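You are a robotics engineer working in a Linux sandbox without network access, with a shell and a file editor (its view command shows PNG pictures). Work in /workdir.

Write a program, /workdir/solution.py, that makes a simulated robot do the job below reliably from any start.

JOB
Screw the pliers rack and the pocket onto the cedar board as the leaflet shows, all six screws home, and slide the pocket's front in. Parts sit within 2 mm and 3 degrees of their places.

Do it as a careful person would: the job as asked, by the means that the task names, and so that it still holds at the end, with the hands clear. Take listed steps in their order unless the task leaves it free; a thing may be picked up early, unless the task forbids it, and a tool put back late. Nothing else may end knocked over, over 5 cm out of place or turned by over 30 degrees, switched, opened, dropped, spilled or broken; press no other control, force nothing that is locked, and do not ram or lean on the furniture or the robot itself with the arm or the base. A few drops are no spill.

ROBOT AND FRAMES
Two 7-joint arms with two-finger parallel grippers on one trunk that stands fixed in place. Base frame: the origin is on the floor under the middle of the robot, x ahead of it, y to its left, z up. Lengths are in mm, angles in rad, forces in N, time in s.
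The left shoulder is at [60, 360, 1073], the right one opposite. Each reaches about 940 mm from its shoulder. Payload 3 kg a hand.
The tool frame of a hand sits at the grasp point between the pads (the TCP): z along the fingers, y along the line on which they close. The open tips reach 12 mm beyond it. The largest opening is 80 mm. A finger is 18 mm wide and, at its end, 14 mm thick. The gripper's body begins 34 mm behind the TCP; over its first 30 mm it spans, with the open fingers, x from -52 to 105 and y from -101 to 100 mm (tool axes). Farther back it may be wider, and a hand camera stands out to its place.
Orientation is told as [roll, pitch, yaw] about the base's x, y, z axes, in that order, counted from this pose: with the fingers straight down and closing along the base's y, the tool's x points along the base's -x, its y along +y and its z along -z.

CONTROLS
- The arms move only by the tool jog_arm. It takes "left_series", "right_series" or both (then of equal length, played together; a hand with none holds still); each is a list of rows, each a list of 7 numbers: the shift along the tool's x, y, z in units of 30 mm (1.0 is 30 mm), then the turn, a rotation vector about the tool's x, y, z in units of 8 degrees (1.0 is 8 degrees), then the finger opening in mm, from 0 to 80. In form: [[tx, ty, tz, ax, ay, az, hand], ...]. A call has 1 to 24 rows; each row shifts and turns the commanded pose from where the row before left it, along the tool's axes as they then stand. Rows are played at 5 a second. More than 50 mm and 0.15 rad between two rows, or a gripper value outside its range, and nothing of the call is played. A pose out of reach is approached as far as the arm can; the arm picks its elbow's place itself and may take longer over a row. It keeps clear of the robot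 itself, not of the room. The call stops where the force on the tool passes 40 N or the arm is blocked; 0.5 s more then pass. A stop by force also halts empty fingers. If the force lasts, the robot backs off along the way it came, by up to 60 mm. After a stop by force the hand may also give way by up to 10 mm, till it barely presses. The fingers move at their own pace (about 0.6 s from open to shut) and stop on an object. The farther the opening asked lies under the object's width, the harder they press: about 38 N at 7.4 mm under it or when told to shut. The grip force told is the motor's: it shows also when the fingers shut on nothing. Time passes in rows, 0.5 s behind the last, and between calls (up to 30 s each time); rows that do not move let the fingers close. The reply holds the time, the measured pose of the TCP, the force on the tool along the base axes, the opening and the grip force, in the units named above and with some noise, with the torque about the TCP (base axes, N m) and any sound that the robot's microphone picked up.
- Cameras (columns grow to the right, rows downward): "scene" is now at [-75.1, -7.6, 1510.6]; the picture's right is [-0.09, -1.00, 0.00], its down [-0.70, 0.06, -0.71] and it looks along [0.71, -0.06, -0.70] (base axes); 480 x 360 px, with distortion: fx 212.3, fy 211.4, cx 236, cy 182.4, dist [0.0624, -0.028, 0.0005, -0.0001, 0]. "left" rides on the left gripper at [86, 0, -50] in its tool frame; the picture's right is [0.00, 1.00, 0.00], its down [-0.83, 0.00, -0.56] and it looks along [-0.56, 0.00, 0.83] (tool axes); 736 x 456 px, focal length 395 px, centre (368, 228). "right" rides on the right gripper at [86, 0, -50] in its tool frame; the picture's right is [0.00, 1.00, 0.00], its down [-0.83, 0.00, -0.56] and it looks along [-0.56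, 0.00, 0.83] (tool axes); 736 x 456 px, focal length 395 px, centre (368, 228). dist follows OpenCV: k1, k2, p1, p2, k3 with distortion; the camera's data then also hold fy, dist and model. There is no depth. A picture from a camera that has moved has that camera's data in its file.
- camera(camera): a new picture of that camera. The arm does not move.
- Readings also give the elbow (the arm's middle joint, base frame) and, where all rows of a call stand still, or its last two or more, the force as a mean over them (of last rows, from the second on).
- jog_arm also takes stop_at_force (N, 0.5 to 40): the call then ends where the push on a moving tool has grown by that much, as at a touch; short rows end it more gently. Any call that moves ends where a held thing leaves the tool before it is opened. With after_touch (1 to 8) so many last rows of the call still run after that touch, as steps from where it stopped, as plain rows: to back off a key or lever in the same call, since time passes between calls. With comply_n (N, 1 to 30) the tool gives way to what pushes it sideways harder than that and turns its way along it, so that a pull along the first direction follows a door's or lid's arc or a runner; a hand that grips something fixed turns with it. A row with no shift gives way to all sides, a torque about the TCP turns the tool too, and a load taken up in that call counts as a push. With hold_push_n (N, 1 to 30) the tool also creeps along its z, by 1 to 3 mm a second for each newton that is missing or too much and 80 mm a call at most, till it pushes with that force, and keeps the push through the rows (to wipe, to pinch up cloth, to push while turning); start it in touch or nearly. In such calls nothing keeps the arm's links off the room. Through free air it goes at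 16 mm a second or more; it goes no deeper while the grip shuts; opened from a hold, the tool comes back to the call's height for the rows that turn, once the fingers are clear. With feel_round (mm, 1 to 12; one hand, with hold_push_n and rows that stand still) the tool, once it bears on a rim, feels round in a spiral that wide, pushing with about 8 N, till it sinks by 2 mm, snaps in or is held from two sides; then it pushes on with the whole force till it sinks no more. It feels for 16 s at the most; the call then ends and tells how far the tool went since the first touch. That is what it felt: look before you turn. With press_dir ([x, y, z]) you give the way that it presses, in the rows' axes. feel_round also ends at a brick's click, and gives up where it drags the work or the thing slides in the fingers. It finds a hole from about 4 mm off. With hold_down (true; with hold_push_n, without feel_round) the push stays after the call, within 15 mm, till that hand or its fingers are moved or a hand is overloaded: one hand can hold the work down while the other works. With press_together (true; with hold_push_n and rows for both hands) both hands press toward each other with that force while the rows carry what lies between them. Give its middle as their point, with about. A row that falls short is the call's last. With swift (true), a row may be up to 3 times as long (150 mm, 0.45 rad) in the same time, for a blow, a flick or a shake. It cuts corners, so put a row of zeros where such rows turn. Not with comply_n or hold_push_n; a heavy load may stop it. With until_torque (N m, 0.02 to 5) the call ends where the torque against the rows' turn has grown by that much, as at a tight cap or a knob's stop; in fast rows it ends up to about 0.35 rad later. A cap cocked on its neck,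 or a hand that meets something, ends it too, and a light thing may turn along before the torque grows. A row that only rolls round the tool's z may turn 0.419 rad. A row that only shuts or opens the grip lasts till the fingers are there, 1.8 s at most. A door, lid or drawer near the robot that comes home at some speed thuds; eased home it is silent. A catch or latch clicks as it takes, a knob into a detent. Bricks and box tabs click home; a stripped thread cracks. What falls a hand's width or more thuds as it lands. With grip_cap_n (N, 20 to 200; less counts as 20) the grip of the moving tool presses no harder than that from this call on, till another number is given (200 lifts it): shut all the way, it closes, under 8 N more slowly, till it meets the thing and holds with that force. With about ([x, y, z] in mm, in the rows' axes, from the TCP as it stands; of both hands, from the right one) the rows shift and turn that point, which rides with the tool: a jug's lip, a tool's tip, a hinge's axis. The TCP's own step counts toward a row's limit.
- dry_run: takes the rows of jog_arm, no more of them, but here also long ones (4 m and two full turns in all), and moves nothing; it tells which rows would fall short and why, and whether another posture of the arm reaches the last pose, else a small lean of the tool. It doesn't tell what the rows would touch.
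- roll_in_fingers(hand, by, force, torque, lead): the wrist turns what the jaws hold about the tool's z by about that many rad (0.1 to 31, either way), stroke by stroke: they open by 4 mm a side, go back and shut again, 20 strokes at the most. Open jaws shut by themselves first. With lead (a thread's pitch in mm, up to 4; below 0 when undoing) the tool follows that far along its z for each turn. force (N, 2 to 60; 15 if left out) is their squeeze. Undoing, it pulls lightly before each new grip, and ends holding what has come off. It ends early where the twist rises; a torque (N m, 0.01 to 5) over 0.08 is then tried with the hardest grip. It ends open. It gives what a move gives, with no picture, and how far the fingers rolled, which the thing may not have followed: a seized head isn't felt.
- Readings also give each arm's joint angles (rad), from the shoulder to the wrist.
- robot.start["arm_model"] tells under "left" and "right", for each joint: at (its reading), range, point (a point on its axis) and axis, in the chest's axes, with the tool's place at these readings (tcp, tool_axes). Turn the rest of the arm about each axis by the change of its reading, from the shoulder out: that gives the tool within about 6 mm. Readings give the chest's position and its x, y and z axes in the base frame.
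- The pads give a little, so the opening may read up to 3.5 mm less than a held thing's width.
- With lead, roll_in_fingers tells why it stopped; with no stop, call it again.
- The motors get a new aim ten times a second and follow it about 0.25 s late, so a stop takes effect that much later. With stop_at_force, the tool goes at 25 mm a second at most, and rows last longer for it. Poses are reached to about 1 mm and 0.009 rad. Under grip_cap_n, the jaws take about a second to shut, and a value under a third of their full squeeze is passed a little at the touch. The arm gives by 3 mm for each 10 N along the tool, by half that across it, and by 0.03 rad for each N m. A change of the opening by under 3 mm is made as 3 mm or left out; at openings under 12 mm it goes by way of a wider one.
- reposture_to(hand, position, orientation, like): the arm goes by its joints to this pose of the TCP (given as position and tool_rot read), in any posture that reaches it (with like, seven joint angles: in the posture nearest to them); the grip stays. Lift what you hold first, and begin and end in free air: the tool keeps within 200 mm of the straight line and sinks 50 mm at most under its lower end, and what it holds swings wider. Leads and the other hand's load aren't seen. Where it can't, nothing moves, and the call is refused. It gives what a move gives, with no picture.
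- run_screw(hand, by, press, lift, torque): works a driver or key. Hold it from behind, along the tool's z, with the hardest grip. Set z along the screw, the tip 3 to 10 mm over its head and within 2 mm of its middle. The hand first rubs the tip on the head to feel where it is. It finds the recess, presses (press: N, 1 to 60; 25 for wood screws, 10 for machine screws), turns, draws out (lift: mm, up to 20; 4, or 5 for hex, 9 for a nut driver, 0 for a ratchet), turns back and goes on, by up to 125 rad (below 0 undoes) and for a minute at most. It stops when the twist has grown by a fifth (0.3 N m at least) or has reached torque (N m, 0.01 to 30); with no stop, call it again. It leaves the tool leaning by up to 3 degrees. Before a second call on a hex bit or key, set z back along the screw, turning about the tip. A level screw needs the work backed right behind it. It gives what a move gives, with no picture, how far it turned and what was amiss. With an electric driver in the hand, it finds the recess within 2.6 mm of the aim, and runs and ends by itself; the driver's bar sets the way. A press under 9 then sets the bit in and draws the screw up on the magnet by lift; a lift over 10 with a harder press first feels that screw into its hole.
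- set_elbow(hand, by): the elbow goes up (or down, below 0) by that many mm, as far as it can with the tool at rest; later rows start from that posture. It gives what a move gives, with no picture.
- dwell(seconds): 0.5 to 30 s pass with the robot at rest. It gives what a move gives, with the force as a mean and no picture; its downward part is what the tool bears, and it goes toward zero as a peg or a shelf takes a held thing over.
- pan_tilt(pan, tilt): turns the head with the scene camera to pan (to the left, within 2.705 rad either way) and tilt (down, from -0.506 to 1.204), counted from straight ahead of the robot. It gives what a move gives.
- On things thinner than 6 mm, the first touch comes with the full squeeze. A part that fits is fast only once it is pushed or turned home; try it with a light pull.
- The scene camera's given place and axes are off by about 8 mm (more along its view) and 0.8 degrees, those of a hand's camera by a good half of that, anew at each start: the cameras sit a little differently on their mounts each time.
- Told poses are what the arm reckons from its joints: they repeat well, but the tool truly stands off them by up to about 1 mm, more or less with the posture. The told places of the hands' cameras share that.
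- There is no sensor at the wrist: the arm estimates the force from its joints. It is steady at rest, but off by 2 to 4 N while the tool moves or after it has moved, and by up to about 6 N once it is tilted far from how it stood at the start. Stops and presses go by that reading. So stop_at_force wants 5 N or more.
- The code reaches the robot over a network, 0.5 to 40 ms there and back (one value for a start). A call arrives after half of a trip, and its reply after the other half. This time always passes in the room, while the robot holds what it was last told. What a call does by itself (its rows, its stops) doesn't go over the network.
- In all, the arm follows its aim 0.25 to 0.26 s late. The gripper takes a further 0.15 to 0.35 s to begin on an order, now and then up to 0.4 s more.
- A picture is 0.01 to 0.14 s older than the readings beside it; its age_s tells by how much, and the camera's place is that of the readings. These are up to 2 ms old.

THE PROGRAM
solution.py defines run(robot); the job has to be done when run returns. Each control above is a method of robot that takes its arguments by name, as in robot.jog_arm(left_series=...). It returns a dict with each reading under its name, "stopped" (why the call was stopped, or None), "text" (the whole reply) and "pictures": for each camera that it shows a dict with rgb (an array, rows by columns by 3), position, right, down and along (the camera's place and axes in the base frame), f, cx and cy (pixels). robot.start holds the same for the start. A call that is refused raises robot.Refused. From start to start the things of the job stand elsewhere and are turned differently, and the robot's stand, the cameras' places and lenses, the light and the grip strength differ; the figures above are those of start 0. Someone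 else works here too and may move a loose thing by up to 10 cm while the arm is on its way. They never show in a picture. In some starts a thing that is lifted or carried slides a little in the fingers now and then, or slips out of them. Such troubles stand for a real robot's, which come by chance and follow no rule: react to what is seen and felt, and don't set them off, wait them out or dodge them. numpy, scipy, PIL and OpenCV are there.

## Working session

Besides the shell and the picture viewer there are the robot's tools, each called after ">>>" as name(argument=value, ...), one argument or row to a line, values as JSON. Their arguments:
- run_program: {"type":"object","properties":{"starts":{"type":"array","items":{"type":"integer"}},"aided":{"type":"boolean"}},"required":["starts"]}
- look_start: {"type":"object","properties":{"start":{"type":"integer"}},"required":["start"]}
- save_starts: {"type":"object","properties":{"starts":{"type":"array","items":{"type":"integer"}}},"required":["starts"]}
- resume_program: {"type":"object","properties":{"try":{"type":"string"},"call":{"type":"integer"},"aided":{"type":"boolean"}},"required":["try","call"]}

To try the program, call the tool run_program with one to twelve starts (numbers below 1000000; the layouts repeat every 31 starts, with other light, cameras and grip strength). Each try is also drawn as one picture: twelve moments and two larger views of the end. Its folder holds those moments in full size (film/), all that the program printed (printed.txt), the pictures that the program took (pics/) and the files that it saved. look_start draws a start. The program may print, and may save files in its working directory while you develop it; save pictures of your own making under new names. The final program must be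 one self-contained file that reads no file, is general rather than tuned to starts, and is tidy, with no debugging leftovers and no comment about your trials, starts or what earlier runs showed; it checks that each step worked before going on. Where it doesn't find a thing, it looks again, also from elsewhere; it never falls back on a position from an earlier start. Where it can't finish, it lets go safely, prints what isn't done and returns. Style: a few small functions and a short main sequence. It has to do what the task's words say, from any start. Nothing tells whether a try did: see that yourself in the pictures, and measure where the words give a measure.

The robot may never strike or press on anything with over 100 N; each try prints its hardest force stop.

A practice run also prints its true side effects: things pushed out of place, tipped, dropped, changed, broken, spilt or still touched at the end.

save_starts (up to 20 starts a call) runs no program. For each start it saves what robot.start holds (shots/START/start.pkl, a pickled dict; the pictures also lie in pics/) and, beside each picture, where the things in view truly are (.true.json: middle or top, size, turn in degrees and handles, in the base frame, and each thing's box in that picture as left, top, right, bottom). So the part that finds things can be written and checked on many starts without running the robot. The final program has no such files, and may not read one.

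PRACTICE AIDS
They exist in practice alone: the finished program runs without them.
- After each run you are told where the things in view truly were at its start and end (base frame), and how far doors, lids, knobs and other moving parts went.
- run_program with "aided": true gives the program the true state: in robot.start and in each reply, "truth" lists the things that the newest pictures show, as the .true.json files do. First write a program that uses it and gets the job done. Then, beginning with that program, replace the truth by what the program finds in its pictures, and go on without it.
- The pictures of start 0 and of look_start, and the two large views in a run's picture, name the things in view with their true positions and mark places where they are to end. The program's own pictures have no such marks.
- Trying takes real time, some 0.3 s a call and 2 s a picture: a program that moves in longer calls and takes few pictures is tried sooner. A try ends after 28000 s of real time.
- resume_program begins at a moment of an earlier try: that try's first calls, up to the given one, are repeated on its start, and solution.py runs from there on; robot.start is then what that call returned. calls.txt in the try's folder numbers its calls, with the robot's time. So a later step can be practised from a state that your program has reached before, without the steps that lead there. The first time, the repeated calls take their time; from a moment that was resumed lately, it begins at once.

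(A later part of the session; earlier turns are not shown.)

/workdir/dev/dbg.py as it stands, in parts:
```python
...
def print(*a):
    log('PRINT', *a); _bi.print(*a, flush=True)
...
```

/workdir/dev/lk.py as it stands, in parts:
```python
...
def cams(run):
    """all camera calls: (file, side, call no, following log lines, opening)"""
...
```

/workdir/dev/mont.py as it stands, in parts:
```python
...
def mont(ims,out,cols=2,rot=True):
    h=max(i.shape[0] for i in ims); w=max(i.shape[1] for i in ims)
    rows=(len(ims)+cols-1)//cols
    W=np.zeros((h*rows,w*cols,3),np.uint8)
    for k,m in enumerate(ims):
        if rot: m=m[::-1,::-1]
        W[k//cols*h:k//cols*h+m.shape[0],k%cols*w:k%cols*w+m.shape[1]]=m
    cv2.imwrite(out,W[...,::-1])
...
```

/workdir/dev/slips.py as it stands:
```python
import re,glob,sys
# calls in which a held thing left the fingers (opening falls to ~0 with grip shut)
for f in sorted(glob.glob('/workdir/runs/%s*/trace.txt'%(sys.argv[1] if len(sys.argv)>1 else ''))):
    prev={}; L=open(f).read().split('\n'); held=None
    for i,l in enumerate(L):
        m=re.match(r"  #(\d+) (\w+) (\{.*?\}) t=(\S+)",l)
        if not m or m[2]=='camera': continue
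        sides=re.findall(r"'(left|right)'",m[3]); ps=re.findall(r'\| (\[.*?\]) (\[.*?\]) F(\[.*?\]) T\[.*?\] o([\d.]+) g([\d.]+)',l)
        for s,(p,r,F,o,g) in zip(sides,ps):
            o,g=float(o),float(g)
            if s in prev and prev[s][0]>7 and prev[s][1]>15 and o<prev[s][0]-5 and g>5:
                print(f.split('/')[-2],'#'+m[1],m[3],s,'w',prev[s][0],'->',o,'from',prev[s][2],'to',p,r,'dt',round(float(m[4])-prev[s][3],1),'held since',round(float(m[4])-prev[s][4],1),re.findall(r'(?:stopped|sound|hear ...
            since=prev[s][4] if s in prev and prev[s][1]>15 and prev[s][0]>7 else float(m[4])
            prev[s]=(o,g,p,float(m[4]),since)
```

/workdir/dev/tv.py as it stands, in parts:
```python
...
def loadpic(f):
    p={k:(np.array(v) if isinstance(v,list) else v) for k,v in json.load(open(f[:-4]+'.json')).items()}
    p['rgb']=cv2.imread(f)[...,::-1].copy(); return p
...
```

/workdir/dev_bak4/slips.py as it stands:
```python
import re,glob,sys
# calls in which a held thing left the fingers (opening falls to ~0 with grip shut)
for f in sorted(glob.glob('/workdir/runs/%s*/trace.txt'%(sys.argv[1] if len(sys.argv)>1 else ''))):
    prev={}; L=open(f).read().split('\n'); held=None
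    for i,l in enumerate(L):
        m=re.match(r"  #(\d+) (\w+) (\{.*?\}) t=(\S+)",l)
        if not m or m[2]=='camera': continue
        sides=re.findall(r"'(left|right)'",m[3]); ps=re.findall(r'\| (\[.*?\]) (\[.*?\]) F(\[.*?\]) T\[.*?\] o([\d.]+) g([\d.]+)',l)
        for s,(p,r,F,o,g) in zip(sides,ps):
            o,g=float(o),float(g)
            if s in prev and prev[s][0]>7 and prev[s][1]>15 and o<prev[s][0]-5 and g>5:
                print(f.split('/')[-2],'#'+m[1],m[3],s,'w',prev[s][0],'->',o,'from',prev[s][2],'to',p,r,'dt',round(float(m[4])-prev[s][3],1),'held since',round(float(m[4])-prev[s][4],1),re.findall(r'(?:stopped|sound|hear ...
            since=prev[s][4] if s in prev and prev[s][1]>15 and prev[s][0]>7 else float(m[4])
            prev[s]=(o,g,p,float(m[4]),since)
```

```bash
cd /workdir; python3 dev/slips.py 037; python3 dev/sum.py 037_126 037_133 037_131 | cut -c1-330
```

```text
037_start127 #120 {'left': 6} left w 31.3 -> 0.0 from [640.0, 242.9, 757.2] to [639.8, 243.5, 797.0] [0.005, -0.003, -0.005] dt 1.7 held since 1.7 ['stopped in row 6 (left hand): the held thing left the tool; the commanded pose is now the measured one']
037_start131 #413 {'left': 21} left w 25.4 -> 0.0 from [800.7, 238.5, 798.1] to [763.5, 149.0, 827.7] [0.002, 0.0, -0.045] dt 1.6 held since 3.3 ['stopped in row 7 (left hand): the held thing left the tool; the commanded pose is now the measured one']
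037_start137 #133 {'left': 6} left w 31.2 -> 0.0 from [661.6, 384.4, 758.7] to [660.4, 383.9, 798.6] [0.003, -0.005, 0.01] dt 1.7 held since 1.7 ['stopped in row 6 (left hand): the held thing left the tool; the commanded pose is now the measured one']
037_start137 #394 {'left': 6} left w 25.6 -> 0.0 from [741.0, 456.8, 758.7] to [741.5, 457.2, 793.4] [0.002, -0.002, -0.011] dt 1.3 held since 1.3 ['stopped in row 5 (left hand): the held thing left the tool; the commanded pose is now the measured one']
##### 037_start126
0 get ready: park
57 place left spacer: M[2.94 1.4 0.93] M[0.77 0.5 0.94]
91 screw left spacer: tilt0.45 P[2. -0.3 2.8] <rests 0.4,0.3>6. <13 0.1,0.7>4.9 4.2 3.4 <19 0.1,0.4>1.3 -0.8 <29 2.2,1.9>-3.7 -3.7 =[-0.72]
129 place right spacer: M[0.44 0.28 0.94]
150 screw right spacer: P[1.1 0.5 2.9] <rests 0.1,0.3>5.5 <13 0.6,0.4>4.6 2.9 <19 0.6,0.8>0.8 <29 2.5,1.4>-3.9 -3.8 =[-0.85]
174 place bar: M[3.06 2.86 0.98] M[2.79 0.87 0.97] M[0.93 3.18 0.9] M[2.08 0.81 0.97] !!the pliers bar does not sit in its place.
246 get ready: park
259 place bar: M[5.24 0.76 0.96] M[3.48 2.8 0.91] M[3.8 0.7 0.97] M[2.84 2.69 0.91] !!the pliers bar does not sit in its place.
328 get ready: park
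341 place bar: M[2.54 2.5 0.96] M[0.76 2.75 0.97] M[4.17 0.69 0.97] M[1.46 1.94 0.97] !!the pliers bar does not sit in its place.
413 get ready: park
426 place bar: M[2.42 1.78 0.98] M[1.9 1.67 0.96] M[1.88 0.7 0.99] M[2.23 3.1 0.9] !!the pliers bar does not sit in its place.
494 get ready: park
507 place bar: M[3.03 2.71 0.96] M[3.64 3.21 0.84] M[5.74 2.69 0.97] M[0.76 2.83 0.9] !!the pliers bar does not sit in its place.
574 get ready: park
587 place bar: M[8.1 2.75 0.96] M[1.15 2.74 0.9] M[3.47 0.68 0.97] M[2.27 2.61 0.97] !!the pliers bar does not sit in its place.
662 get ready: park
675 place bar: M[2.58 2.63 0.97] M[3.36 3.66 0.76] M[3.11 0.68 0.96] M[2.45 2.6 0.91] !!the pliers bar does not sit in its place.
740 get ready: park
753 place bar: M[2.61 2.58 0.98] M[1.94 3.18 0.86] M[1.88 2.83 0.97] M[3.42 0.66 0.97] !!the pliers bar does not sit in its place.
815 clear hands: park !!place the bar
##### 037_start131
0 get ready: park park park park
108 place left spacer: M[0.71 0.21 0.95]
131 screw left spacer: tilt0.30 P[2. -0.4 2.8] <rests 0.7,0.4>25.7 5.4 <13 -0.2,0.1>4.6 3. <19 0.2,0.2>0.3 <29 1.2,0.7>-3.9 -3.9 =[-0.93]
170 place right spacer: M[0.78 0.15 0.98]
189 screw right spacer: P[1.5 0.3 2.8] <rests -0.1,0.2>5.6 <13 -0.2,0.1>4.3 3.1 <19 -0.,0.3>1. -1.5 <29 0.3,0.2>-4.1 -4.1 =[-1.1]
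218 place bar: M[1.1 0.68 0.99] M[1.02 0.59 0.99]
256 screw bar: P[1.4 -0.7 1.1] C[2.2 -1. 2.9] <rests -0.3,-1.2>15.1 <13 0.8,0.3>11.6 11.5 <felt 0.6,0.5>9.5 <13 0.7,0.9>8.8 <19 0.2,0.>6.5 4.3 3.2 1.7 0.9 <29 2.8,-0.2>-0.5 -2. -12.8 !!the bit has slipped off the screw.
285 get ready:
291 screw bar: <rests -1.5,-0.2>11.3 <13 -0.6,1.3>10.9 10.7 <felt -3.4,-27.8>-32.4 <13 -7.3,-26.5>-32.4 <19 -8.5,-24.6>-32.9 <29 -11.6,-21.3>-32.8 =[-29.76]
310 screw bar: P[1.7 -0. 2.6] <rests 0.1,0.6>11.3 <13 0.4,0.8>10.1 8.8 <19 0.4,0.8>6.3 4.4 2.3 1.4 0.3 <29 1.3,1.2>-2.5 -5.2 -5.2 =[-2.23]
337 place left block: M[0.69 0.5 0.92]
362 screw left block: P[0.6 -0.2 2.8] <rests 0.3,-0.6>5.6 <13 0.1,0.7>4.6 3.8 <19 -0.,0.6>1.1 -0.9 <29 0.2,0.7>-3.5 -3.5 =[-0.47]
388 place right block: park !!the left hand has met something.
413 get ready:
419 place right block: M[0.54 0.29 0.9]
442 screw right block: P[0.9 0.2 2.3] <rests 0.2,1.3>5.9 <13 0.2,0.8>4.9 3.7 <19 0.6,0.3>1. -1. <29 1.6,1.>-3.5 -3.5 =[-0.46]
467 put driver back:
481 fetch front: M[1.88 0.88 0.85]
500 set front into grooves: A[46.7,-0.0,0.6] A[40.1,-0.3,0.4]
521 push front home: A[30.7,0.7,0.4] A[14.5,-0.7,-0.0] A[0.7,0.2,0.2] A[0.6,0.5,-0.1] !!front in [-0.3, 1.5, -1.6, 1.24, 1.76, 0.23] 0.8645833333333334
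534 clear hands:
##### 037_start133
0 get ready: park park park park
102 place left spacer: M[0.44 0.35 0.93]
126 screw left spacer: tilt0.39 P[2.3 0.3 2.7] <rests -0.9,-0.5>5.8 <13 -0.7,-0.3>5.1 4.2 3.3 <19 0.5,0.2>1.5 -0.5 <29 2.6,2.>-3.8 -3.8 =[-0.84]
163 place right spacer: M[0.8 0.38 0.91]
185 screw right spacer: P[1.3 -0.5 2.7] <rests -0.9,-0.5>5.5 <13 -0.7,-0.3>4.2 2.7 <19 -0.4,0.>0.3 <29 1.8,1.2>-4.1 -4.1 =[-1.13]
211 place bar: M[0.87 0.84 0.97]
235 screw bar: P[2. 0. 2.6] <rests -0.6,-0.5>26. 11.6 <13 2.5,0.5>11.1 11.2 <felt 0.5,0.4>8.8 <13 0.3,0.4>8.7 <19 0.3,0.4>6.9 5.2 4. 3. 2.5 2. 1.5 1.4 <29 0.2,0.2>-1.4 -3.3 -3.3 =[-0.25]
271 screw bar: P[1.9 0.3 2.7] <rests 0.1,0.5>14.7 <13 3.5,1.1>14.1 14. <felt -1.7,14.2>-14.9 <13 2.,14.7>-14.8 <19 2.8,14.6>-15.5 <29 5.5,15.2>-15.4 =[-12.4]
297 place left block: !!the grooved block is not where it was seen.
304 get ready:
310 place left block: !!the grooved block is not where it was seen.
313 get ready:
328 place left block: !!the grooved block is not where it was seen.
331 get ready:
346 place left block: !!the grooved block is not where it was seen.
349 get ready:
364 place left block: !!the grooved block is not where it was seen.
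367 get ready:
382 place left block: !!the grooved block is not where it was seen.
385 get ready:
399 place left block: !!the grooved block is not where it was seen.
403 get ready:
417 place left block: !!the grooved block is not where it was seen.
422 clear hands: !!place the left block
```

```bash
cd /workdir; cat dev/t.sh; grep -h "^calib" runs/037*/trace.txt; dev/t.sh 037_126 174 215 200 | grep -v "jog_arm\|camera" | head -60
```

```text
#!/bin/bash
# t.sh RUNDIR-suffix FROM TO [all]: trace between calls
python3 - "$@" <<'P'
import sys,re,glob
d=glob.glob('/workdir/runs/'+sys.argv[1].replace('_','_start'))[0]; a,b=int(sys.argv[2]),int(sys.argv[3]); n=0
for l in open(d+'/trace.txt'):
    m=re.match(r'  #(\d+) ',l)
    if m: n=int(m[1])
    l=re.sub(r'(left|right) joints allow a turn[^]]*\]','',l.rstrip()).replace('np.float64','').replace('jog_arm ','')
    if a<=n<=b and ' camera ' not in l and (len(sys.argv)>4 or not m): print(l[:int(sys.argv[4]) if len(sys.argv)>4 else 150])
P
calib right 17 [1.55, -4.43, -0.45, -1.41, 0.47, -0.02, -3.24, -6.39, -0.95, 1.76] [0.06 0.21 0.27]
calib left 20 [-2.86, 1.27, -4.3, -0.48, 1.49, -0.14, 0.24, 1.16, -0.99, -0.96] [0.06 0.18 0.38]
calib right 20 [0.61, 0.59, -2.12, -1.26, 0.52, 0.87, -2.53, -4.12, -0.06, 1.63] [0.05 0.08 0.15]
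calib left 18 [5.82, 0.07, 12.77, -0.98, -0.9, -0.63, 0.58, 1.03, 0.86, -0.09] [0.09 0.19 0.26]
calib right 20 [0.95, 2.77, 1.3, 0.57, -0.6, -0.87, 3.16, -0.13, 0.44, -1.83] [0.05 0.13 0.26]
calib left 20 [-1.69, 1.02, -7.13, 1.33, 0.51, 0.38, -0.15, -0.57, -1.04, 0.08] [0.07 0.14 0.18]
calib right 20 [-1.11, 2.84, -8.8, 0.58, 0.47, 1.05, -0.16, -4.16, 0.77, -0.86] [0.07 0.17 0.4 ]
calib left 20 [-5.68, 2.4, 2.5, -0.71, 1.59, -0.21, 1.02, -0.69, 0.11, -0.24] [0.09 0.25 0.28]
calib right 20 [-0.31, -0.25, -6.4, 0.52, -0.18, -0.65, 0.89, 4.13, -0.41, -0.21] [0.08 0.16 0.3 ]
calib left 20 [4.42, 2.18, -9.92, 1.97, 0.39, -0.57, -2.25, -0.31, -0.51, 0.66] [0.1  0.16 0.23]
calib right 20 [-1.33, 2.94, -10.46, 1.37, -0.63, 1.08, -4.03, -6.57, 0.29, -2.27] [0.09 0.17 0.25]
calib left 17 [1.26, 0.71, 4.22, 0.74, 1.37, 0.85, 0.94, 0.22, -0.83, 1.65] [0.12 0.29 0.44]
calib right 20 [-3.77, -1.32, -1.9, 0.69, -1.31, -2.15, 6.49, 7.26, -0.4, -0.49] [0.07 0.22 0.34]
calib left 18 [0.85, -5.91, 8.0, 0.47, -0.24, -0.78, 1.59, -0.32, -1.4, 0.58] [0.06 0.12 0.24]
calib right 20 [2.33, 0.33, -0.25, 0.79, 0.6, -0.46, -4.18, 1.66, 0.32, -1.5] [0.07 0.18 0.34]
calib left 19 [-1.5, -0.89, -11.41, 0.45, 0.7, -0.08, 1.49, 0.16, -0.9, -0.01] [0.06 0.18 0.27]
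driver [-2.7, 0.1, 0.0, 0.0, 0.72, 0.06] tip in tool [90.23, 0.19, 174.73]
confirm board [679.7, 40.8, 740.8, -84.86] [1.54 0.   0.96 0.75]
confirm spacer [679.3, 45.7, 756.8, 4.68] [0.17 0.01 0.98 0.64]
local [-4.9, -0.0, 16.0, 89.54, 0.0, 0.0]
STATE 174
=== STEP place the bar
  #175 {'right': 11} t=318.9 | [561.0, -450.4, 1079.3] [0.004, -0.003, 0.0] F[-0.3, -0.9, -2.3] T[0.08, 0.1, 0.02] o42.0 g36.9 J[-0.1, -0.1, -0.1, 2.2, -0.0, 1.1, -0.2] 
  #176 {'left': 16} t=322.9 | [580.2, 519.6, 800.0] [0.004, 0.0, 1.568] F[1.3, -0.3, 2.3] T[-0.06, 0.05, 0.06] o48.4 g0.0 J[-0.2, 0.5, -0.1, 2.2, 0.1, 0.5, 1.2] 
confirm pliers bar [579.9, 522.9, 740.0, -89.81] [2.94 0.   0.52 0.6 ]
  #178 {'left': 4} t=324.3 | [580.3, 523.3, 780.0] [-0.005, -0.002, 1.577] F[1.2, -0.5, 2.8] T[0.16, 0.03, 0.0] o48.4 g0.0 J[-0.2, 0.5, -0.1, 2.2, 0.1, 0.4, 1.2] 
   settle [-0.44 -0.36  0.  ] 0.12
  #179 {'left': 4} t=325.7 | [579.5, 522.9, 761.0] [0.005, 0.0, 1.576] F[0.9, -0.7, 2.6] T[0.14, 0.15, -0.03] o48.4 g0.1 J[-0.2, 0.6, -0.1, 2.2, 0.1, 0.4, 1.2] 
  #180 {'left': 5, 'stop_at_force': 15} t=327.2 | [580.1, 522.8, 754.7] [-0.002, 0.003, 1.569] F[0.9, -0.5, 2.1] T[-0.04, 0.01, -0.01] o48.4 g0.1 J[-0.2, 0.6, -0.1, 2.2, 0.1, 0.4, 1.2] 
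  #181 {'left': 4} t=328.9 | [580.1, 522.6, 754.7] [-0.002, 0.003, 1.569] F[1.2, -0.4, 2.1] T[-0.03, 0.07, 0.0] o23.2 g36.9 J[-0.2, 0.6, -0.1, 2.2, 0.1, 0.4, 1.2] 
grasp [1.9, 0.1, 0.0, 0.1, 0.0, 0.0] [1.5, -0.2, 0.3, 0.35, 0.09, -0.11] 0.45
  #183 {'left': 6} t=330.8 | [579.8, 522.8, 795.2] [-0.002, 0.003, 1.569] F[1.0, 0.7, 0.0] T[-0.04, 0.1, 0.0] o23.2 g37.1 J[-0.2, 0.5, -0.1, 2.2, 0.1, 0.4, 1.2] 
  #184 {'left': 24} t=336.1 | [638.5, 175.6, 831.5] [-0.002, 0.002, -1.222] F[0.7, 0.6, 1.4] T[-0.02, 0.01, 0.02] o23.2 g37.5 J[-0.2, 0.6, 0.5, 2.0, -0.4, 0.7, -0.6] 
  #185 {'left': 4} t=337.4 | [643.7, 144.3, 831.8] [0.002, 0.002, -1.477] F[-0.6, 0.2, 1.7] T[-0.01, -0.08, 0.05] o23.2 g37.2 J[-0.1, 0.6, 0.5, 1.9, -0.5, 0.7, -0.8] 
hold pliers bar [1.9, 0.1, 1.8, 0.23, 0.13, -0.0] 0.31 0.98
confirm board [681.2, 41.4, 740.9, -84.75] [1.6  0.   0.79 0.57]
  #187 {'left': 6} t=339.3 | [654.4, 112.2, 796.3] [-0.002, 0.002, -1.485] F[0.0, -0.7, 2.5] T[0.13, 0.09, 0.12] o23.2 g37.2 J[-0.0, 0.8, 0.5, 1.8, -0.5, 0.7, -0.8] 
   settle [ 0.28  0.16 -0.24] 0.34
  #188 {'left': 4} t=340.7 | [655.0, 112.4, 796.4] [-0.002, 0.002, -1.485] F[-0.2, 0.3, 1.7] T[-0.01, -0.01, 0.03] o23.2 g36.7 J[-0.0, 0.8, 0.5, 1.8, -0.5, 0.7, -0.8] 
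   settle [-0.32 -0.04 -0.34] 0.34
  #189 {'left': 4} t=342.0 | [655.0, 112.3, 796.2] [-0.002, 0.002, -1.485] F[0.5, -0.1, 2.9] T[-0.04, 0.04, 0.05] o23.2 g36.7 J[-0.0, 0.8, 0.5, 1.8, -0.5, 0.7, -0.8] 
   settle [-0.32  0.06 -0.14] 0.34
  #190 {'left': 4} t=343.4 | [654.6, 112.9, 796.1] [-0.002, 0.002, -1.485] F[0.4, -0.1, 2.2] T[0.0, 0.07, 0.09] o23.2 g37.2 J[-0.0, 0.8, 0.5, 1.8, -0.5, 0.7, -0.8] 
   settle [ 0.08 -0.54 -0.04] 0.34
  #191 {'left': 4} t=344.7 | [654.5, 112.8, 796.4] [-0.002, 0.002, -1.485] F[-0.3, -0.7, 1.1] T[-0.05, -0.06, 0.12] o23.2 g37.2 J[-0.0, 0.8, 0.5, 1.8, -0.5, 0.7, -0.8] 
   settle [ 0.18 -0.44 -0.34] 0.34
  #192 {'left': 4} t=346.0 | [654.9, 111.7, 795.9] [-0.002, 0.002, -1.485] F[0.6, 0.6, 2.1] T[-0.04, 0.05, 0.1] o23.2 g37.1 J[-0.0, 0.8, 0.5, 1.8, -0.5, 0.7, -0.8] 
   settle [-0.22  0.66  0.16] 0.34
  #193 {'left': 5} t=347.6 | [654.5, 112.1, 796.0] [-0.002, 0.002, -1.485] F[0.5, 0.7, 1.7] T[-0.13, -0.09, 0.06] o23.2 g36.9 J[-0.0, 0.8, 0.5, 1.8, -0.5, 0.7, -0.8] 
   settle [0.18 0.26 0.06] 0.34
  #194 {'left': 4} t=348.9 | [654.9, 112.3, 790.4] [0.0, 0.002, -1.485] F[0.4, 1.1, 2.5] T[-0.13, 0.06, 0.1] o23.2 g37.4 J[-0.1, 0.8, 0.5, 1.8, -0.5, 0.7, -0.8] 
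  #195 {'left': 3, 'hold_push_n': 7, 'press_dir': [-0.0, -0.0, 1.0]} t=350.1 | [655.1, 112.3, 790.3] [0.002, 0.003, -1.483] F[-0.6, 1.6, 7.0] T[-0.13, 0.06, 0.16] o23.2 g37.5 J[-0.1, 0.8, 0.5, 1.8, -0
proud 0.24 ((0.48533338846916835), (0.32630878687541554))
  #196 {'left': 3} t=352.0 | [655.2, 112.3, 790.3] [-0.002, 0.003, -1.485] F[0.8, 1.1, 2.9] T[-0.17, 0.1, 0.12] o33.1 g0.0 J[-0.1, 0.8, 0.5, 1.8, -0.5, 0.7, -0.8] 
  #197 {'left': 5} t=353.6 | [654.2, 112.8, 838.9] [-0.002, 0.003, -1.485] F[-0.2, -1.1, -0.1] T[0.14, -0.06, -0.04] o33.1 g0.0 J[-0.1, 0.7, 0.5, 1.8, -0.5, 0.8, -0.8] 
confirm board [682.3, 38.6, 739.5, -84.76] [3.32 0.   0.65 0.55]
mounted pliers bar [2.9, 0.5, 2.3, -0.14, -0.26, 0.63] [3.06 2.86 0.98]
  #199 {'left': 4} t=355.1 | [655.3, 114.0, 817.4] [-0.011, 0.002, -1.484] F[1.2, -0.2, 2.1] T[-0.06, 0.06, 0.14] o33.1 g0.0 J[-0.1, 0.7, 0.5, 1.8, -0.5, 0.7, -0.8] 
   settle [-0.37  0.25  0.44] 0.09
  #200 {'left': 4} t=356.4 | [655.3, 114.5, 798.6] [-0.012, 0.01, -1.475] F[1.0, 0.3, 2.4] T[-0.16, 0.08, 0.1] o33.1 g0.0 J[-0.1, 0.8, 0.5, 1.8, -0.5, 0.7, -0.8] 
  #201 {'left': 4, 'stop_at_force': 15} t=357.7 | [655.1, 114.2, 793.5] [-0.011, 0.002, -1.484] F[0.6, -0.9, 2.4] T[-0.01, 0.02, 0.06] o33.1 g0.0 J[-0.1, 0.8, 0.5, 1.8, -0.5, 0.7, -0.8] 
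  #202 {'left': 4} t=359.5 | [655.2, 114.1, 793.3] [-0.011, 0.002, -1.484] F[0.6, -0.9, 2.3] T[-0.01, 0.01, 0.06] o23.2 g37.2 J[-0.1, 0.8, 0.5, 1.8, -0.5, 0.7, -0.8] 
grasp [-0.1, -0.1, -0.0, -0.02, 0.0, -0.0] [0.2, 0.2, -0.5, 0.09, -0.21, 0.03] 0.53
  #204 {'left': 4} t=360.9 | [655.2, 114.1, 801.3] [-0.011, 0.002, -1.484] F[0.5, -0.7, 0.1] T[0.06, -0.01, -0.05] o23.2 g37.1 J[-0.1, 0.8, 0.5, 1.8, -0.5, 0.7, -0.8] 
  #205 {'left': 3} t=362.0 | [655.2, 111.5, 796.9] [0.003, -0.002, -1.483] F[0.2, 0.1, 1.9] T[-0.02, 0.11, -0.02] o23.2 g36.5 J[-0.1, 0.8, 0.5, 1.8, -0.5, 0.7, -0.8] 
   settle [ 0.49 -0.18  0.09] 0.37
  #206 {'left': 5} t=363.6 | [656.2, 111.1, 797.1] [0.003, -0.002, -1.483] F[1.4, -0.8, 2.2] T[-0.02, 0.05, 0.12] o23.2 g36.9 J[-0.1, 0.8, 0.5, 1.8, -0.5, 0.7, -0.8] 
   settle [-0.51  0.22 -0.11] 0.37
  #207 {'left': 4} t=364.9 | [655.8, 111.1, 796.9] [0.003, -0.002, -1.483] F[0.1, 0.1, 1.8] T[-0.01, 0.04, 0.06] o23.2 g36.9 J[-0.1, 0.8, 0.5, 1.8, -0.5, 0.7, -0.8] 
   settle [-0.11  0.22  0.09] 0.37
  #208 {'left': 4} t=366.3 | [656.2, 111.5, 793.2] [0.003, 0.0, -1.483] F[0.3, 1.3, 5.8] T[0.01, 0.13, 0.03] o23.2 g37.2 J[-0.1, 0.8, 0.5, 1.8, -0.5, 0.7, -0.8] 
  #209 {'left': 3, 'hold_push_n': 7, 'press_dir': [-0.0, -0.0, 1.0]} t=367.4 | [656.1, 111.5, 793.2] [0.005, 0.0, -1.483] F[1.8, 1.6, 5.7] T[-0.13, 0.09, -0.01] o23.2 g37.2 J[-0.0, 0.8, 0.5, 1.8, -0.5
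proud 2.21 ((0.6754092399429271), (2.601442738451169))
  #210 {'left': 3} t=369.2 | [656.2, 111.4, 793.2] [0.003, 0.0, -1.483] F[0.8, 0.2, 2.0] T[-0.1, 0.01, 0.08] o33.1 g0.1 J[-0.0, 0.8, 0.5, 1.8, -0.5, 0.7, -0.8] 
  #211 {'left': 5} t=370.7 | [655.6, 111.7, 841.2] [0.003, 0.0, -1.483] F[-0.1, -0.6, 0.0] T[0.06, -0.08, -0.04] o33.1 g0.1 J[-0.1, 0.7, 0.5, 1.8, -0.5, 0.8, -0.8] 
confirm board [681.1, 40.5, 741.4, -84.83] [2.92 0.   0.71 0.54]
```

```bash
cd /workdir/dev; python3 lk.py 037_126 177 182 186 198
```

```text
177 s/211_left.png ['confirm pliers bar [579.9, 522.9, 740.0, -89.81] [2.94 0.   0.52 0.6 ]']
182 s/216_left.png ['grasp [1.9, 0.1, 0.0, 0.1, 0.0, 0.0] [1.5, -0.2, 0.3, 0.35, 0.09, -0.11] 0.45']
186 s/221_left.png ['hold pliers bar [1.9, 0.1, 1.8, 0.23, 0.13, -0.0] 0.31 0.98', 'confirm board [681.2, 41.4, 740.9, -84.75] [1.6  0.   0.79 0.57]']
198 s/234_left.png ['confirm board [682.3, 38.6, 739.5, -84.76] [3.32 0.   0.65 0.55]', 'mounted pliers bar [2.9, 0.5, 2.3, -0.14, -0.26, 0.63] [3.06 2.86 0.98]']
```

View /workdir/pics/m.png

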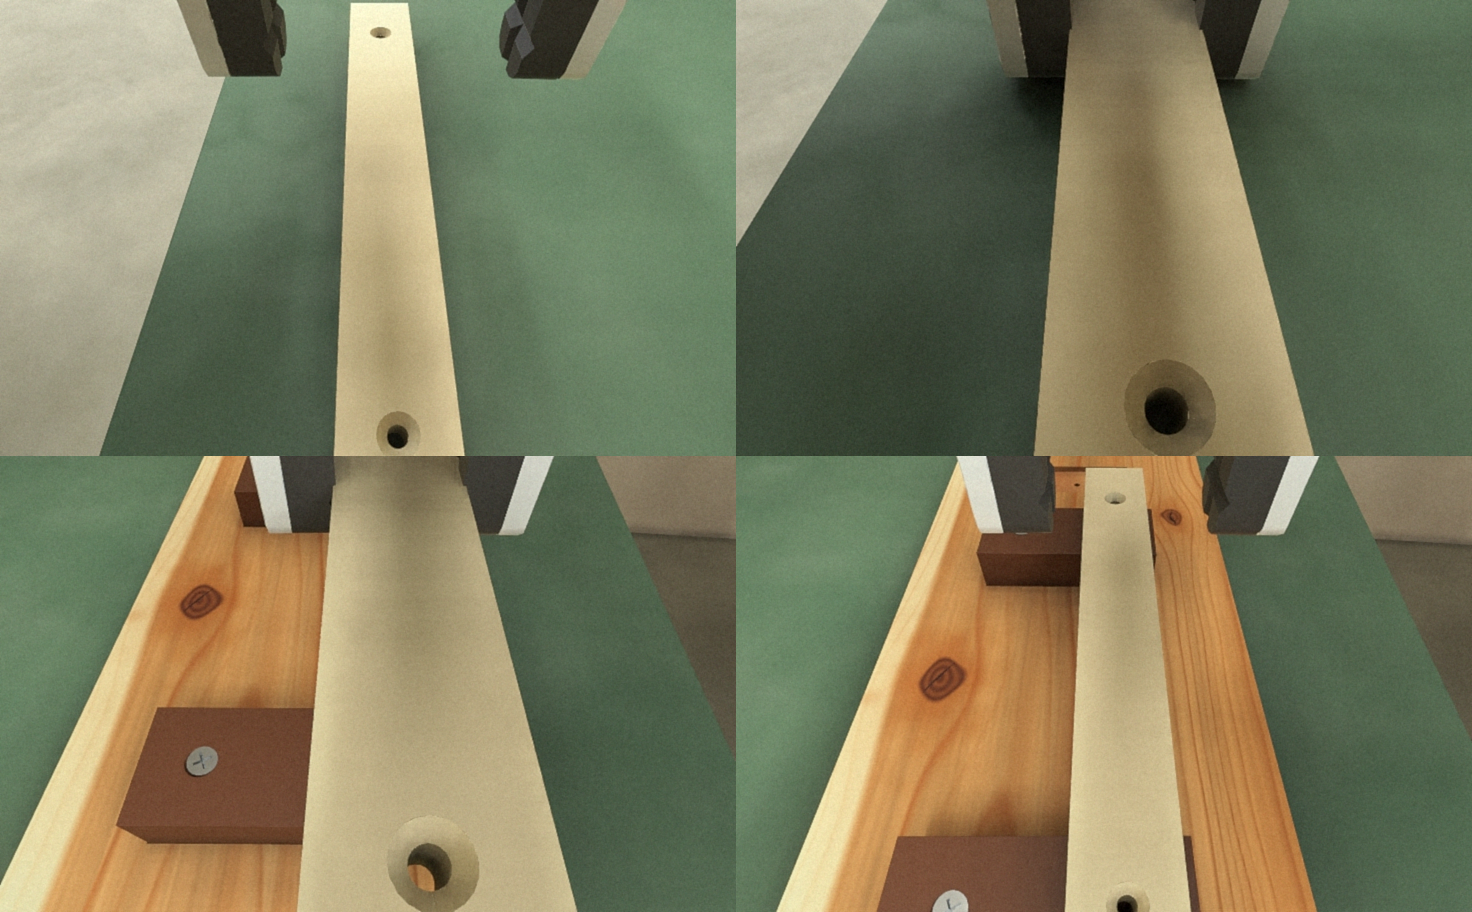

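```bash
cd /workdir; dev/t.sh 037_131 262 312 175 | sed 's/ T\[[^]]*\]//; s/ J\[.*//; s/, .press_dir.: \[[^]]*\]//' | grep -v "settle\|confirm screw\|heads"
```

```text
  #262 {'right': 5} t=394.5 | [723.4, -350.9, 977.4] [0.007, -0.316, 0.026] F[-1.3, 0.4, -1.6] o42.0 g45.1
   aimed [ 0.2 -0.4 -2.6]
  #263 {'right': 7} t=396.4 | [721.4, -350.6, 973.7] [0.007, -0.32, 0.026] F[-0.1, -0.2, 4.3] o42.0 g45.2
   pressed [ 1.4 -0.7  1.1]
  #264 {'right': 9} t=398.7 | [721.3, -349.9, 971.9] [0.005, -0.316, 0.026] F[-0.4, -0.1, 4.2] o42.0 g45.3
   circled [ 2.2 -1.   2.9]
  #265 {'right': 7} t=400.6 | [722.2, -349.6, 1039.2] [0.007, -0.316, 0.026] F[-1.0, 0.8, -1.8] o42.0 g44.5
  #266 {'right': 8} t=402.7 | [597.5, -219.9, 1039.3] [-0.003, -0.321, -0.016] F[-0.2, 1.0, -1.2] o42.0 g44.9
driver [-0.1, -0.1, 0.0, -0.0, 0.02, -0.04] tip in tool [60.95, 0.29, 188.14]
  #268 {'right': 9} t=405.1 | [711.5, -24.9, 1041.2] [0.002, -0.324, 0.664] F[-0.7, -0.7, -2.0] o42.0 g45.2
driver [-0.0, 0.0, 0.0, 0.0, 0.01, 0.03] tip in tool [60.99, 0.3, 188.11]
confirm board [688.2, -12.2, 740.0, -101.97] [1.44 0.01 0.84 0.8 ]
confirm pliers bar [684.6, 65.6, 776.0, -102.08] [0.44 0.   0.99 0.95]
place [-0.3, 0.3, 0.0, -0.11, 0.0, 0.0]
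  #270 {'right': 7} t=407.0 | [697.5, 132.9, 1023.8] [-0.001, -0.318, 0.663] F[-0.7, 1.0, -1.7] o42.0 g44.9
  #271 {'right': 3} t=408.1 | [697.8, 132.7, 1019.0] [-0.001, -0.318, 0.663] F[-1.8, 0.0, -1.1] o42.0 g45.4
  #272 {'right': 4} t=409.4 | [698.1, 133.0, 1018.6] [-0.001, -0.318, 0.663] F[-1.2, -0.9, -0.8] o42.0 g44.8
  #273 {'right': 23, 'stop_at_force': 7} t=413.0 | [698.1, 132.2, 1002.8] [-0.001, -0.316, 0.663] F[-0.4, 0.2, 0.4] o42.0 g44.6
   rests [-0.3 -1.2 15.1]
  #274 {'right': 6, 'hold_push_n': 13} t=414.7 | [697.9, 132.9, 999.3] [-0.002, -0.324, 0.665] F[1.1, -1.1, 6.5] o42.0 g44
   driving 13 [ 0.8  0.3 11.6] 0
  #275 {'right': 6, 'hold_push_n': 13} t=416.4 | [698.2, 133.1, 999.2] [-0.007, -0.326, 0.667] F[0.1, -0.6, 8.5] o42.0 g45
   driving 13 [ 2.   0.  11.5] 0
  #276 {'right': 3, 'hold_push_n': 10, 'feel_round': 3} t=433.1 | [698.9, 131.2, 997.2] [0.01, -0.325, 0.651] F[-0.6, 2.0, 3.8] T[0.58, -0.06,
   felt [0.6 0.5 9.5]
  #277 {'right': 6, 'hold_push_n': 13} t=434.9 | [698.9, 131.0, 996.5] [0.012, -0.327, 0.663] F[-1.3, 1.5, 9.1] o42.0 g4
   driving 13 [0.7 0.9 8.8] 0
  #278 {'right': 6, 'hold_push_n': 19} t=436.6 | [698.6, 130.3, 994.2] [0.012, -0.326, 0.665] F[-2.0, 2.2, 13.3] o42.0 g4
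   driving 19 [0.2 0.  6.5] 0
  #279 {'right': 6, 'hold_push_n': 19} t=438.2 | [698.8, 131.2, 992.0] [0.011, -0.324, 0.667] F[-1.8, 1.5, 14.6] o42.0 g4
   driving 19 [0.2 0.5 4.3] 0
  #280 {'right': 6, 'hold_push_n': 19} t=439.9 | [698.7, 130.9, 990.9] [0.011, -0.326, 0.668] F[-1.7, 1.1, 15.5] o42.0 g4
   driving 19 [0.4 0.5 3.2] 0
  #281 {'right': 6, 'hold_push_n': 19} t=441.6 | [699.1, 130.5, 989.4] [0.014, -0.326, 0.668] F[-2.0, 0.9, 14.0] o42.0 g4
   driving 19 [0.5 0.5 1.7] 0
  #282 {'right': 6, 'hold_push_n': 19} t=443.4 | [698.6, 130.9, 988.6] [0.01, -0.326, 0.67] F[-2.0, 0.6, 14.6] o42.0 g44.
   driving 19 [0.4 0.3 0.9] 0
  #283 {'right': 6, 'hold_push_n': 29} t=445.1 | [699.4, 130.4, 987.2] [0.005, -0.332, 0.669] F[-3.2, -0.2, 28.6] o42.0 g
   driving 29 [ 2.8 -0.2 -0.5] 0
  #284 {'right': 6, 'hold_push_n': 29} t=446.8 | [699.2, 131.3, 985.6] [0.014, -0.337, 0.661] F[-1.5, 2.7, 25.0] o42.0 g45.
   driving 29 [ 2.3  2.7 -2. ] 0
  #285 {'right': 6, 'hold_push_n': 29} t=448.5 | [699.8, 129.9, 974.9] [0.007, -0.335, 0.663] F[-1.5, 2.1, 13.4] o42.0 
   driving 29 [  3.4  -0.  -12.8] 0
PRINT Trying to drive a screw of the bar: the bit has slipped off the screw.
STATE 285
=== STEP get ready
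  #286 {'left': 3} t=450.0 | [559.9, 449.1, 1080.6] [0.0, 0.002, -0.002] F[0.7, -0.7, -1.3] o43.1 g0.0
  #287 {'left': 5} t=451.5 | [560.2, 448.8, 1130.6] [0.0, 0.002, -0.004] F[1.6, -1.0, -1.2] o43.1 g0.1
  #288 {'right': 5} t=453.0 | [699.4, 129.8, 1010.0] [0.0, -0.315, 0.665] F[-0.9, 0.0, -1.9] o42.0 g44.6
  #289 {'left': 14, 'right': 14} t=456.4 | [420.4, 260.2, 1139.5] [0.0, 0.002, -0.004] F[1.3, -3.1, 0.1] o43.1 g0.1
confirm board [687.3, -17.6, 739.9, -101.63] [5.49 0.01 0.7  0.7 ]
confirm grooved block [872.2, 195.9, 740.0, -11.75] [1.71 0.01 0.93 0.95]
confirm grooved block [759.1, 421.1, 740.0, 1.77] [1.46 0.02 0.82 0.96]
STATE 291
=== STEP drive a screw of the bar
  #292 {'left': 10} t=459.2 | [559.1, 450.5, 1080.0] [0.002, 0.0, 0.004] F[1.6, -0.2, 0.9] o43.1 g0.0
  #293 {'right': 9} t=461.5 | [597.6, -220.3, 1040.2] [0.009, -0.319, -0.023] F[-1.0, 0.6, -1.6] o42.0 g45.3
driver [-4.9, 0.2, 7.7, -0.0, 1.33, 0.06] tip in tool [63.25, 0.55, 179.29]
  #295 {'right': 9} t=463.9 | [707.9, -27.8, 1032.4] [-0.002, -0.338, 0.654] F[-1.5, -0.1, -0.7] o42.0 g45.1
driver [-0.0, -0.0, -0.0, -0.0, 0.0, -0.0] tip in tool [63.27, 0.53, 179.31]
confirm board [685.6, -17.8, 741.3, -101.66] [2.2  0.   0.64 0.58]
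  #297 {'right': 7} t=465.9 | [694.0, 127.2, 1018.0] [-0.005, -0.344, 0.663] F[-0.5, -0.2, -0.9] o42.0 g44.7
  #298 {'right': 3} t=467.0 | [695.0, 127.8, 1012.9] [-0.005, -0.344, 0.663] F[-1.1, 0.7, -1.3] o42.0 g45.5
  #299 {'right': 4} t=468.3 | [694.3, 127.5, 1011.8] [-0.005, -0.344, 0.663] F[-1.3, 0.5, -1.2] o42.0 g44.9
  #300 {'right': 5} t=469.8 | [694.1, 127.8, 1013.2] [-0.005, -0.344, 0.663] F[-1.0, 0.0, -0.5] o42.0 g45.2
  #301 {'right': 24, 'stop_at_force': 7} t=474.0 | [694.5, 127.9, 992.8] [0.0, -0.337, 0.653] F[-2.0, 0.4, 0.3] o42.0 g45.1
   rests [-1.5 -0.2 11.3]
  #302 {'right': 6, 'hold_push_n': 13} t=475.7 | [694.2, 127.8, 992.4] [0.003, -0.347, 0.656] F[-1.7, 0.5, 9.1] o42.0 g44.
   driving 13 [-0.6  1.3 10.9] 0
  #303 {'right': 6, 'hold_push_n': 13} t=477.4 | [694.1, 129.2, 992.2] [0.007, -0.353, 0.655] F[-1.1, 1.5, 9.3] o42.0 g45
   driving 13 [-0.2  4.  10.7] 0
  #304 {'right': 3, 'hold_push_n': 10, 'feel_round': 3} t=489.3 | [695.6, 122.5, 947.8] [-0.091, -0.257, 0.621] F[-0.4, 0.2, -0.3] T[-0.02, -
   felt [ -3.4 -27.8 -32.4]
  #305 {'right': 6, 'hold_push_n': 13} t=491.0 | [694.1, 123.9, 947.7] [-0.084, -0.246, 0.62] F[-3.8, 0.4, 9.8] o41.9 g44
   driving 13 [ -7.3 -26.5 -32.4] 0
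  #306 {'right': 6, 'hold_push_n': 19} t=492.7 | [693.9, 124.5, 947.3] [-0.075, -0.246, 0.618] F[-4.9, 1.5, 15.3] o41.9 
   driving 19 [ -8.5 -24.6 -32.9] 0
  #307 {'right': 6, 'hold_push_n': 29} t=494.4 | [692.8, 126.6, 947.5] [-0.063, -0.241, 0.615] F[-7.2, 3.4, 25.9] o41.9 
   driving 29 [-11.6 -21.3 -32.8] 0
screwed [-29.76]
  #308 {'right': 9} t=496.7 | [693.1, 123.7, 1012.5] [-0.085, -0.258, 0.606] F[-0.7, 1.3, -2.7] o42.0 g45.8
  #309 {'right': 7} t=498.6 | [706.1, -27.0, 1033.2] [-0.005, -0.346, 0.662] F[0.1, -0.7, -3.3] o42.0 g44.7
driver [-4.3, -0.2, -0.1, -0.0, 1.16, -0.04] tip in tool [67.31, 0.39, 177.93]
confirm board [685.9, -17.6, 741.3, -101.65] [0.34 0.   0.64 0.57]
confirm pliers bar [679.6, 60.0, 777.3, -99.28] [2.26 0.04 0.55 0.01]
local [-75.3, -19.7, 36.0, -0.11, 0.0, 0.0]
STATE 310
=== STEP drive a screw of the bar
  #311 {'right': 9} t=501.0 | [585.5, -220.5, 1034.1] [0.0, -0.365, -0.019] F[-0.1, 0.8, -0.8] o42.0 g44.8
driver [0.3, -0.1, -0.1, 0.0, -0.08, -0.03] tip in tool [67.07, 0.32, 178.1]
```

```bash
cd /workdir/dev; python3 - <<'E'
from lk import *
ims=[]
for f,s,n,fol,o in cams('037_start131'):
    if n in (269,296,310) or (n in (290,) ): ims.append(loadpic(f)['rgb']); print(n,s)
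mont(ims,'/workdir/pics/m.png',cols=2)
E
```

```text
269 right
290 left
296 right
310 right
```

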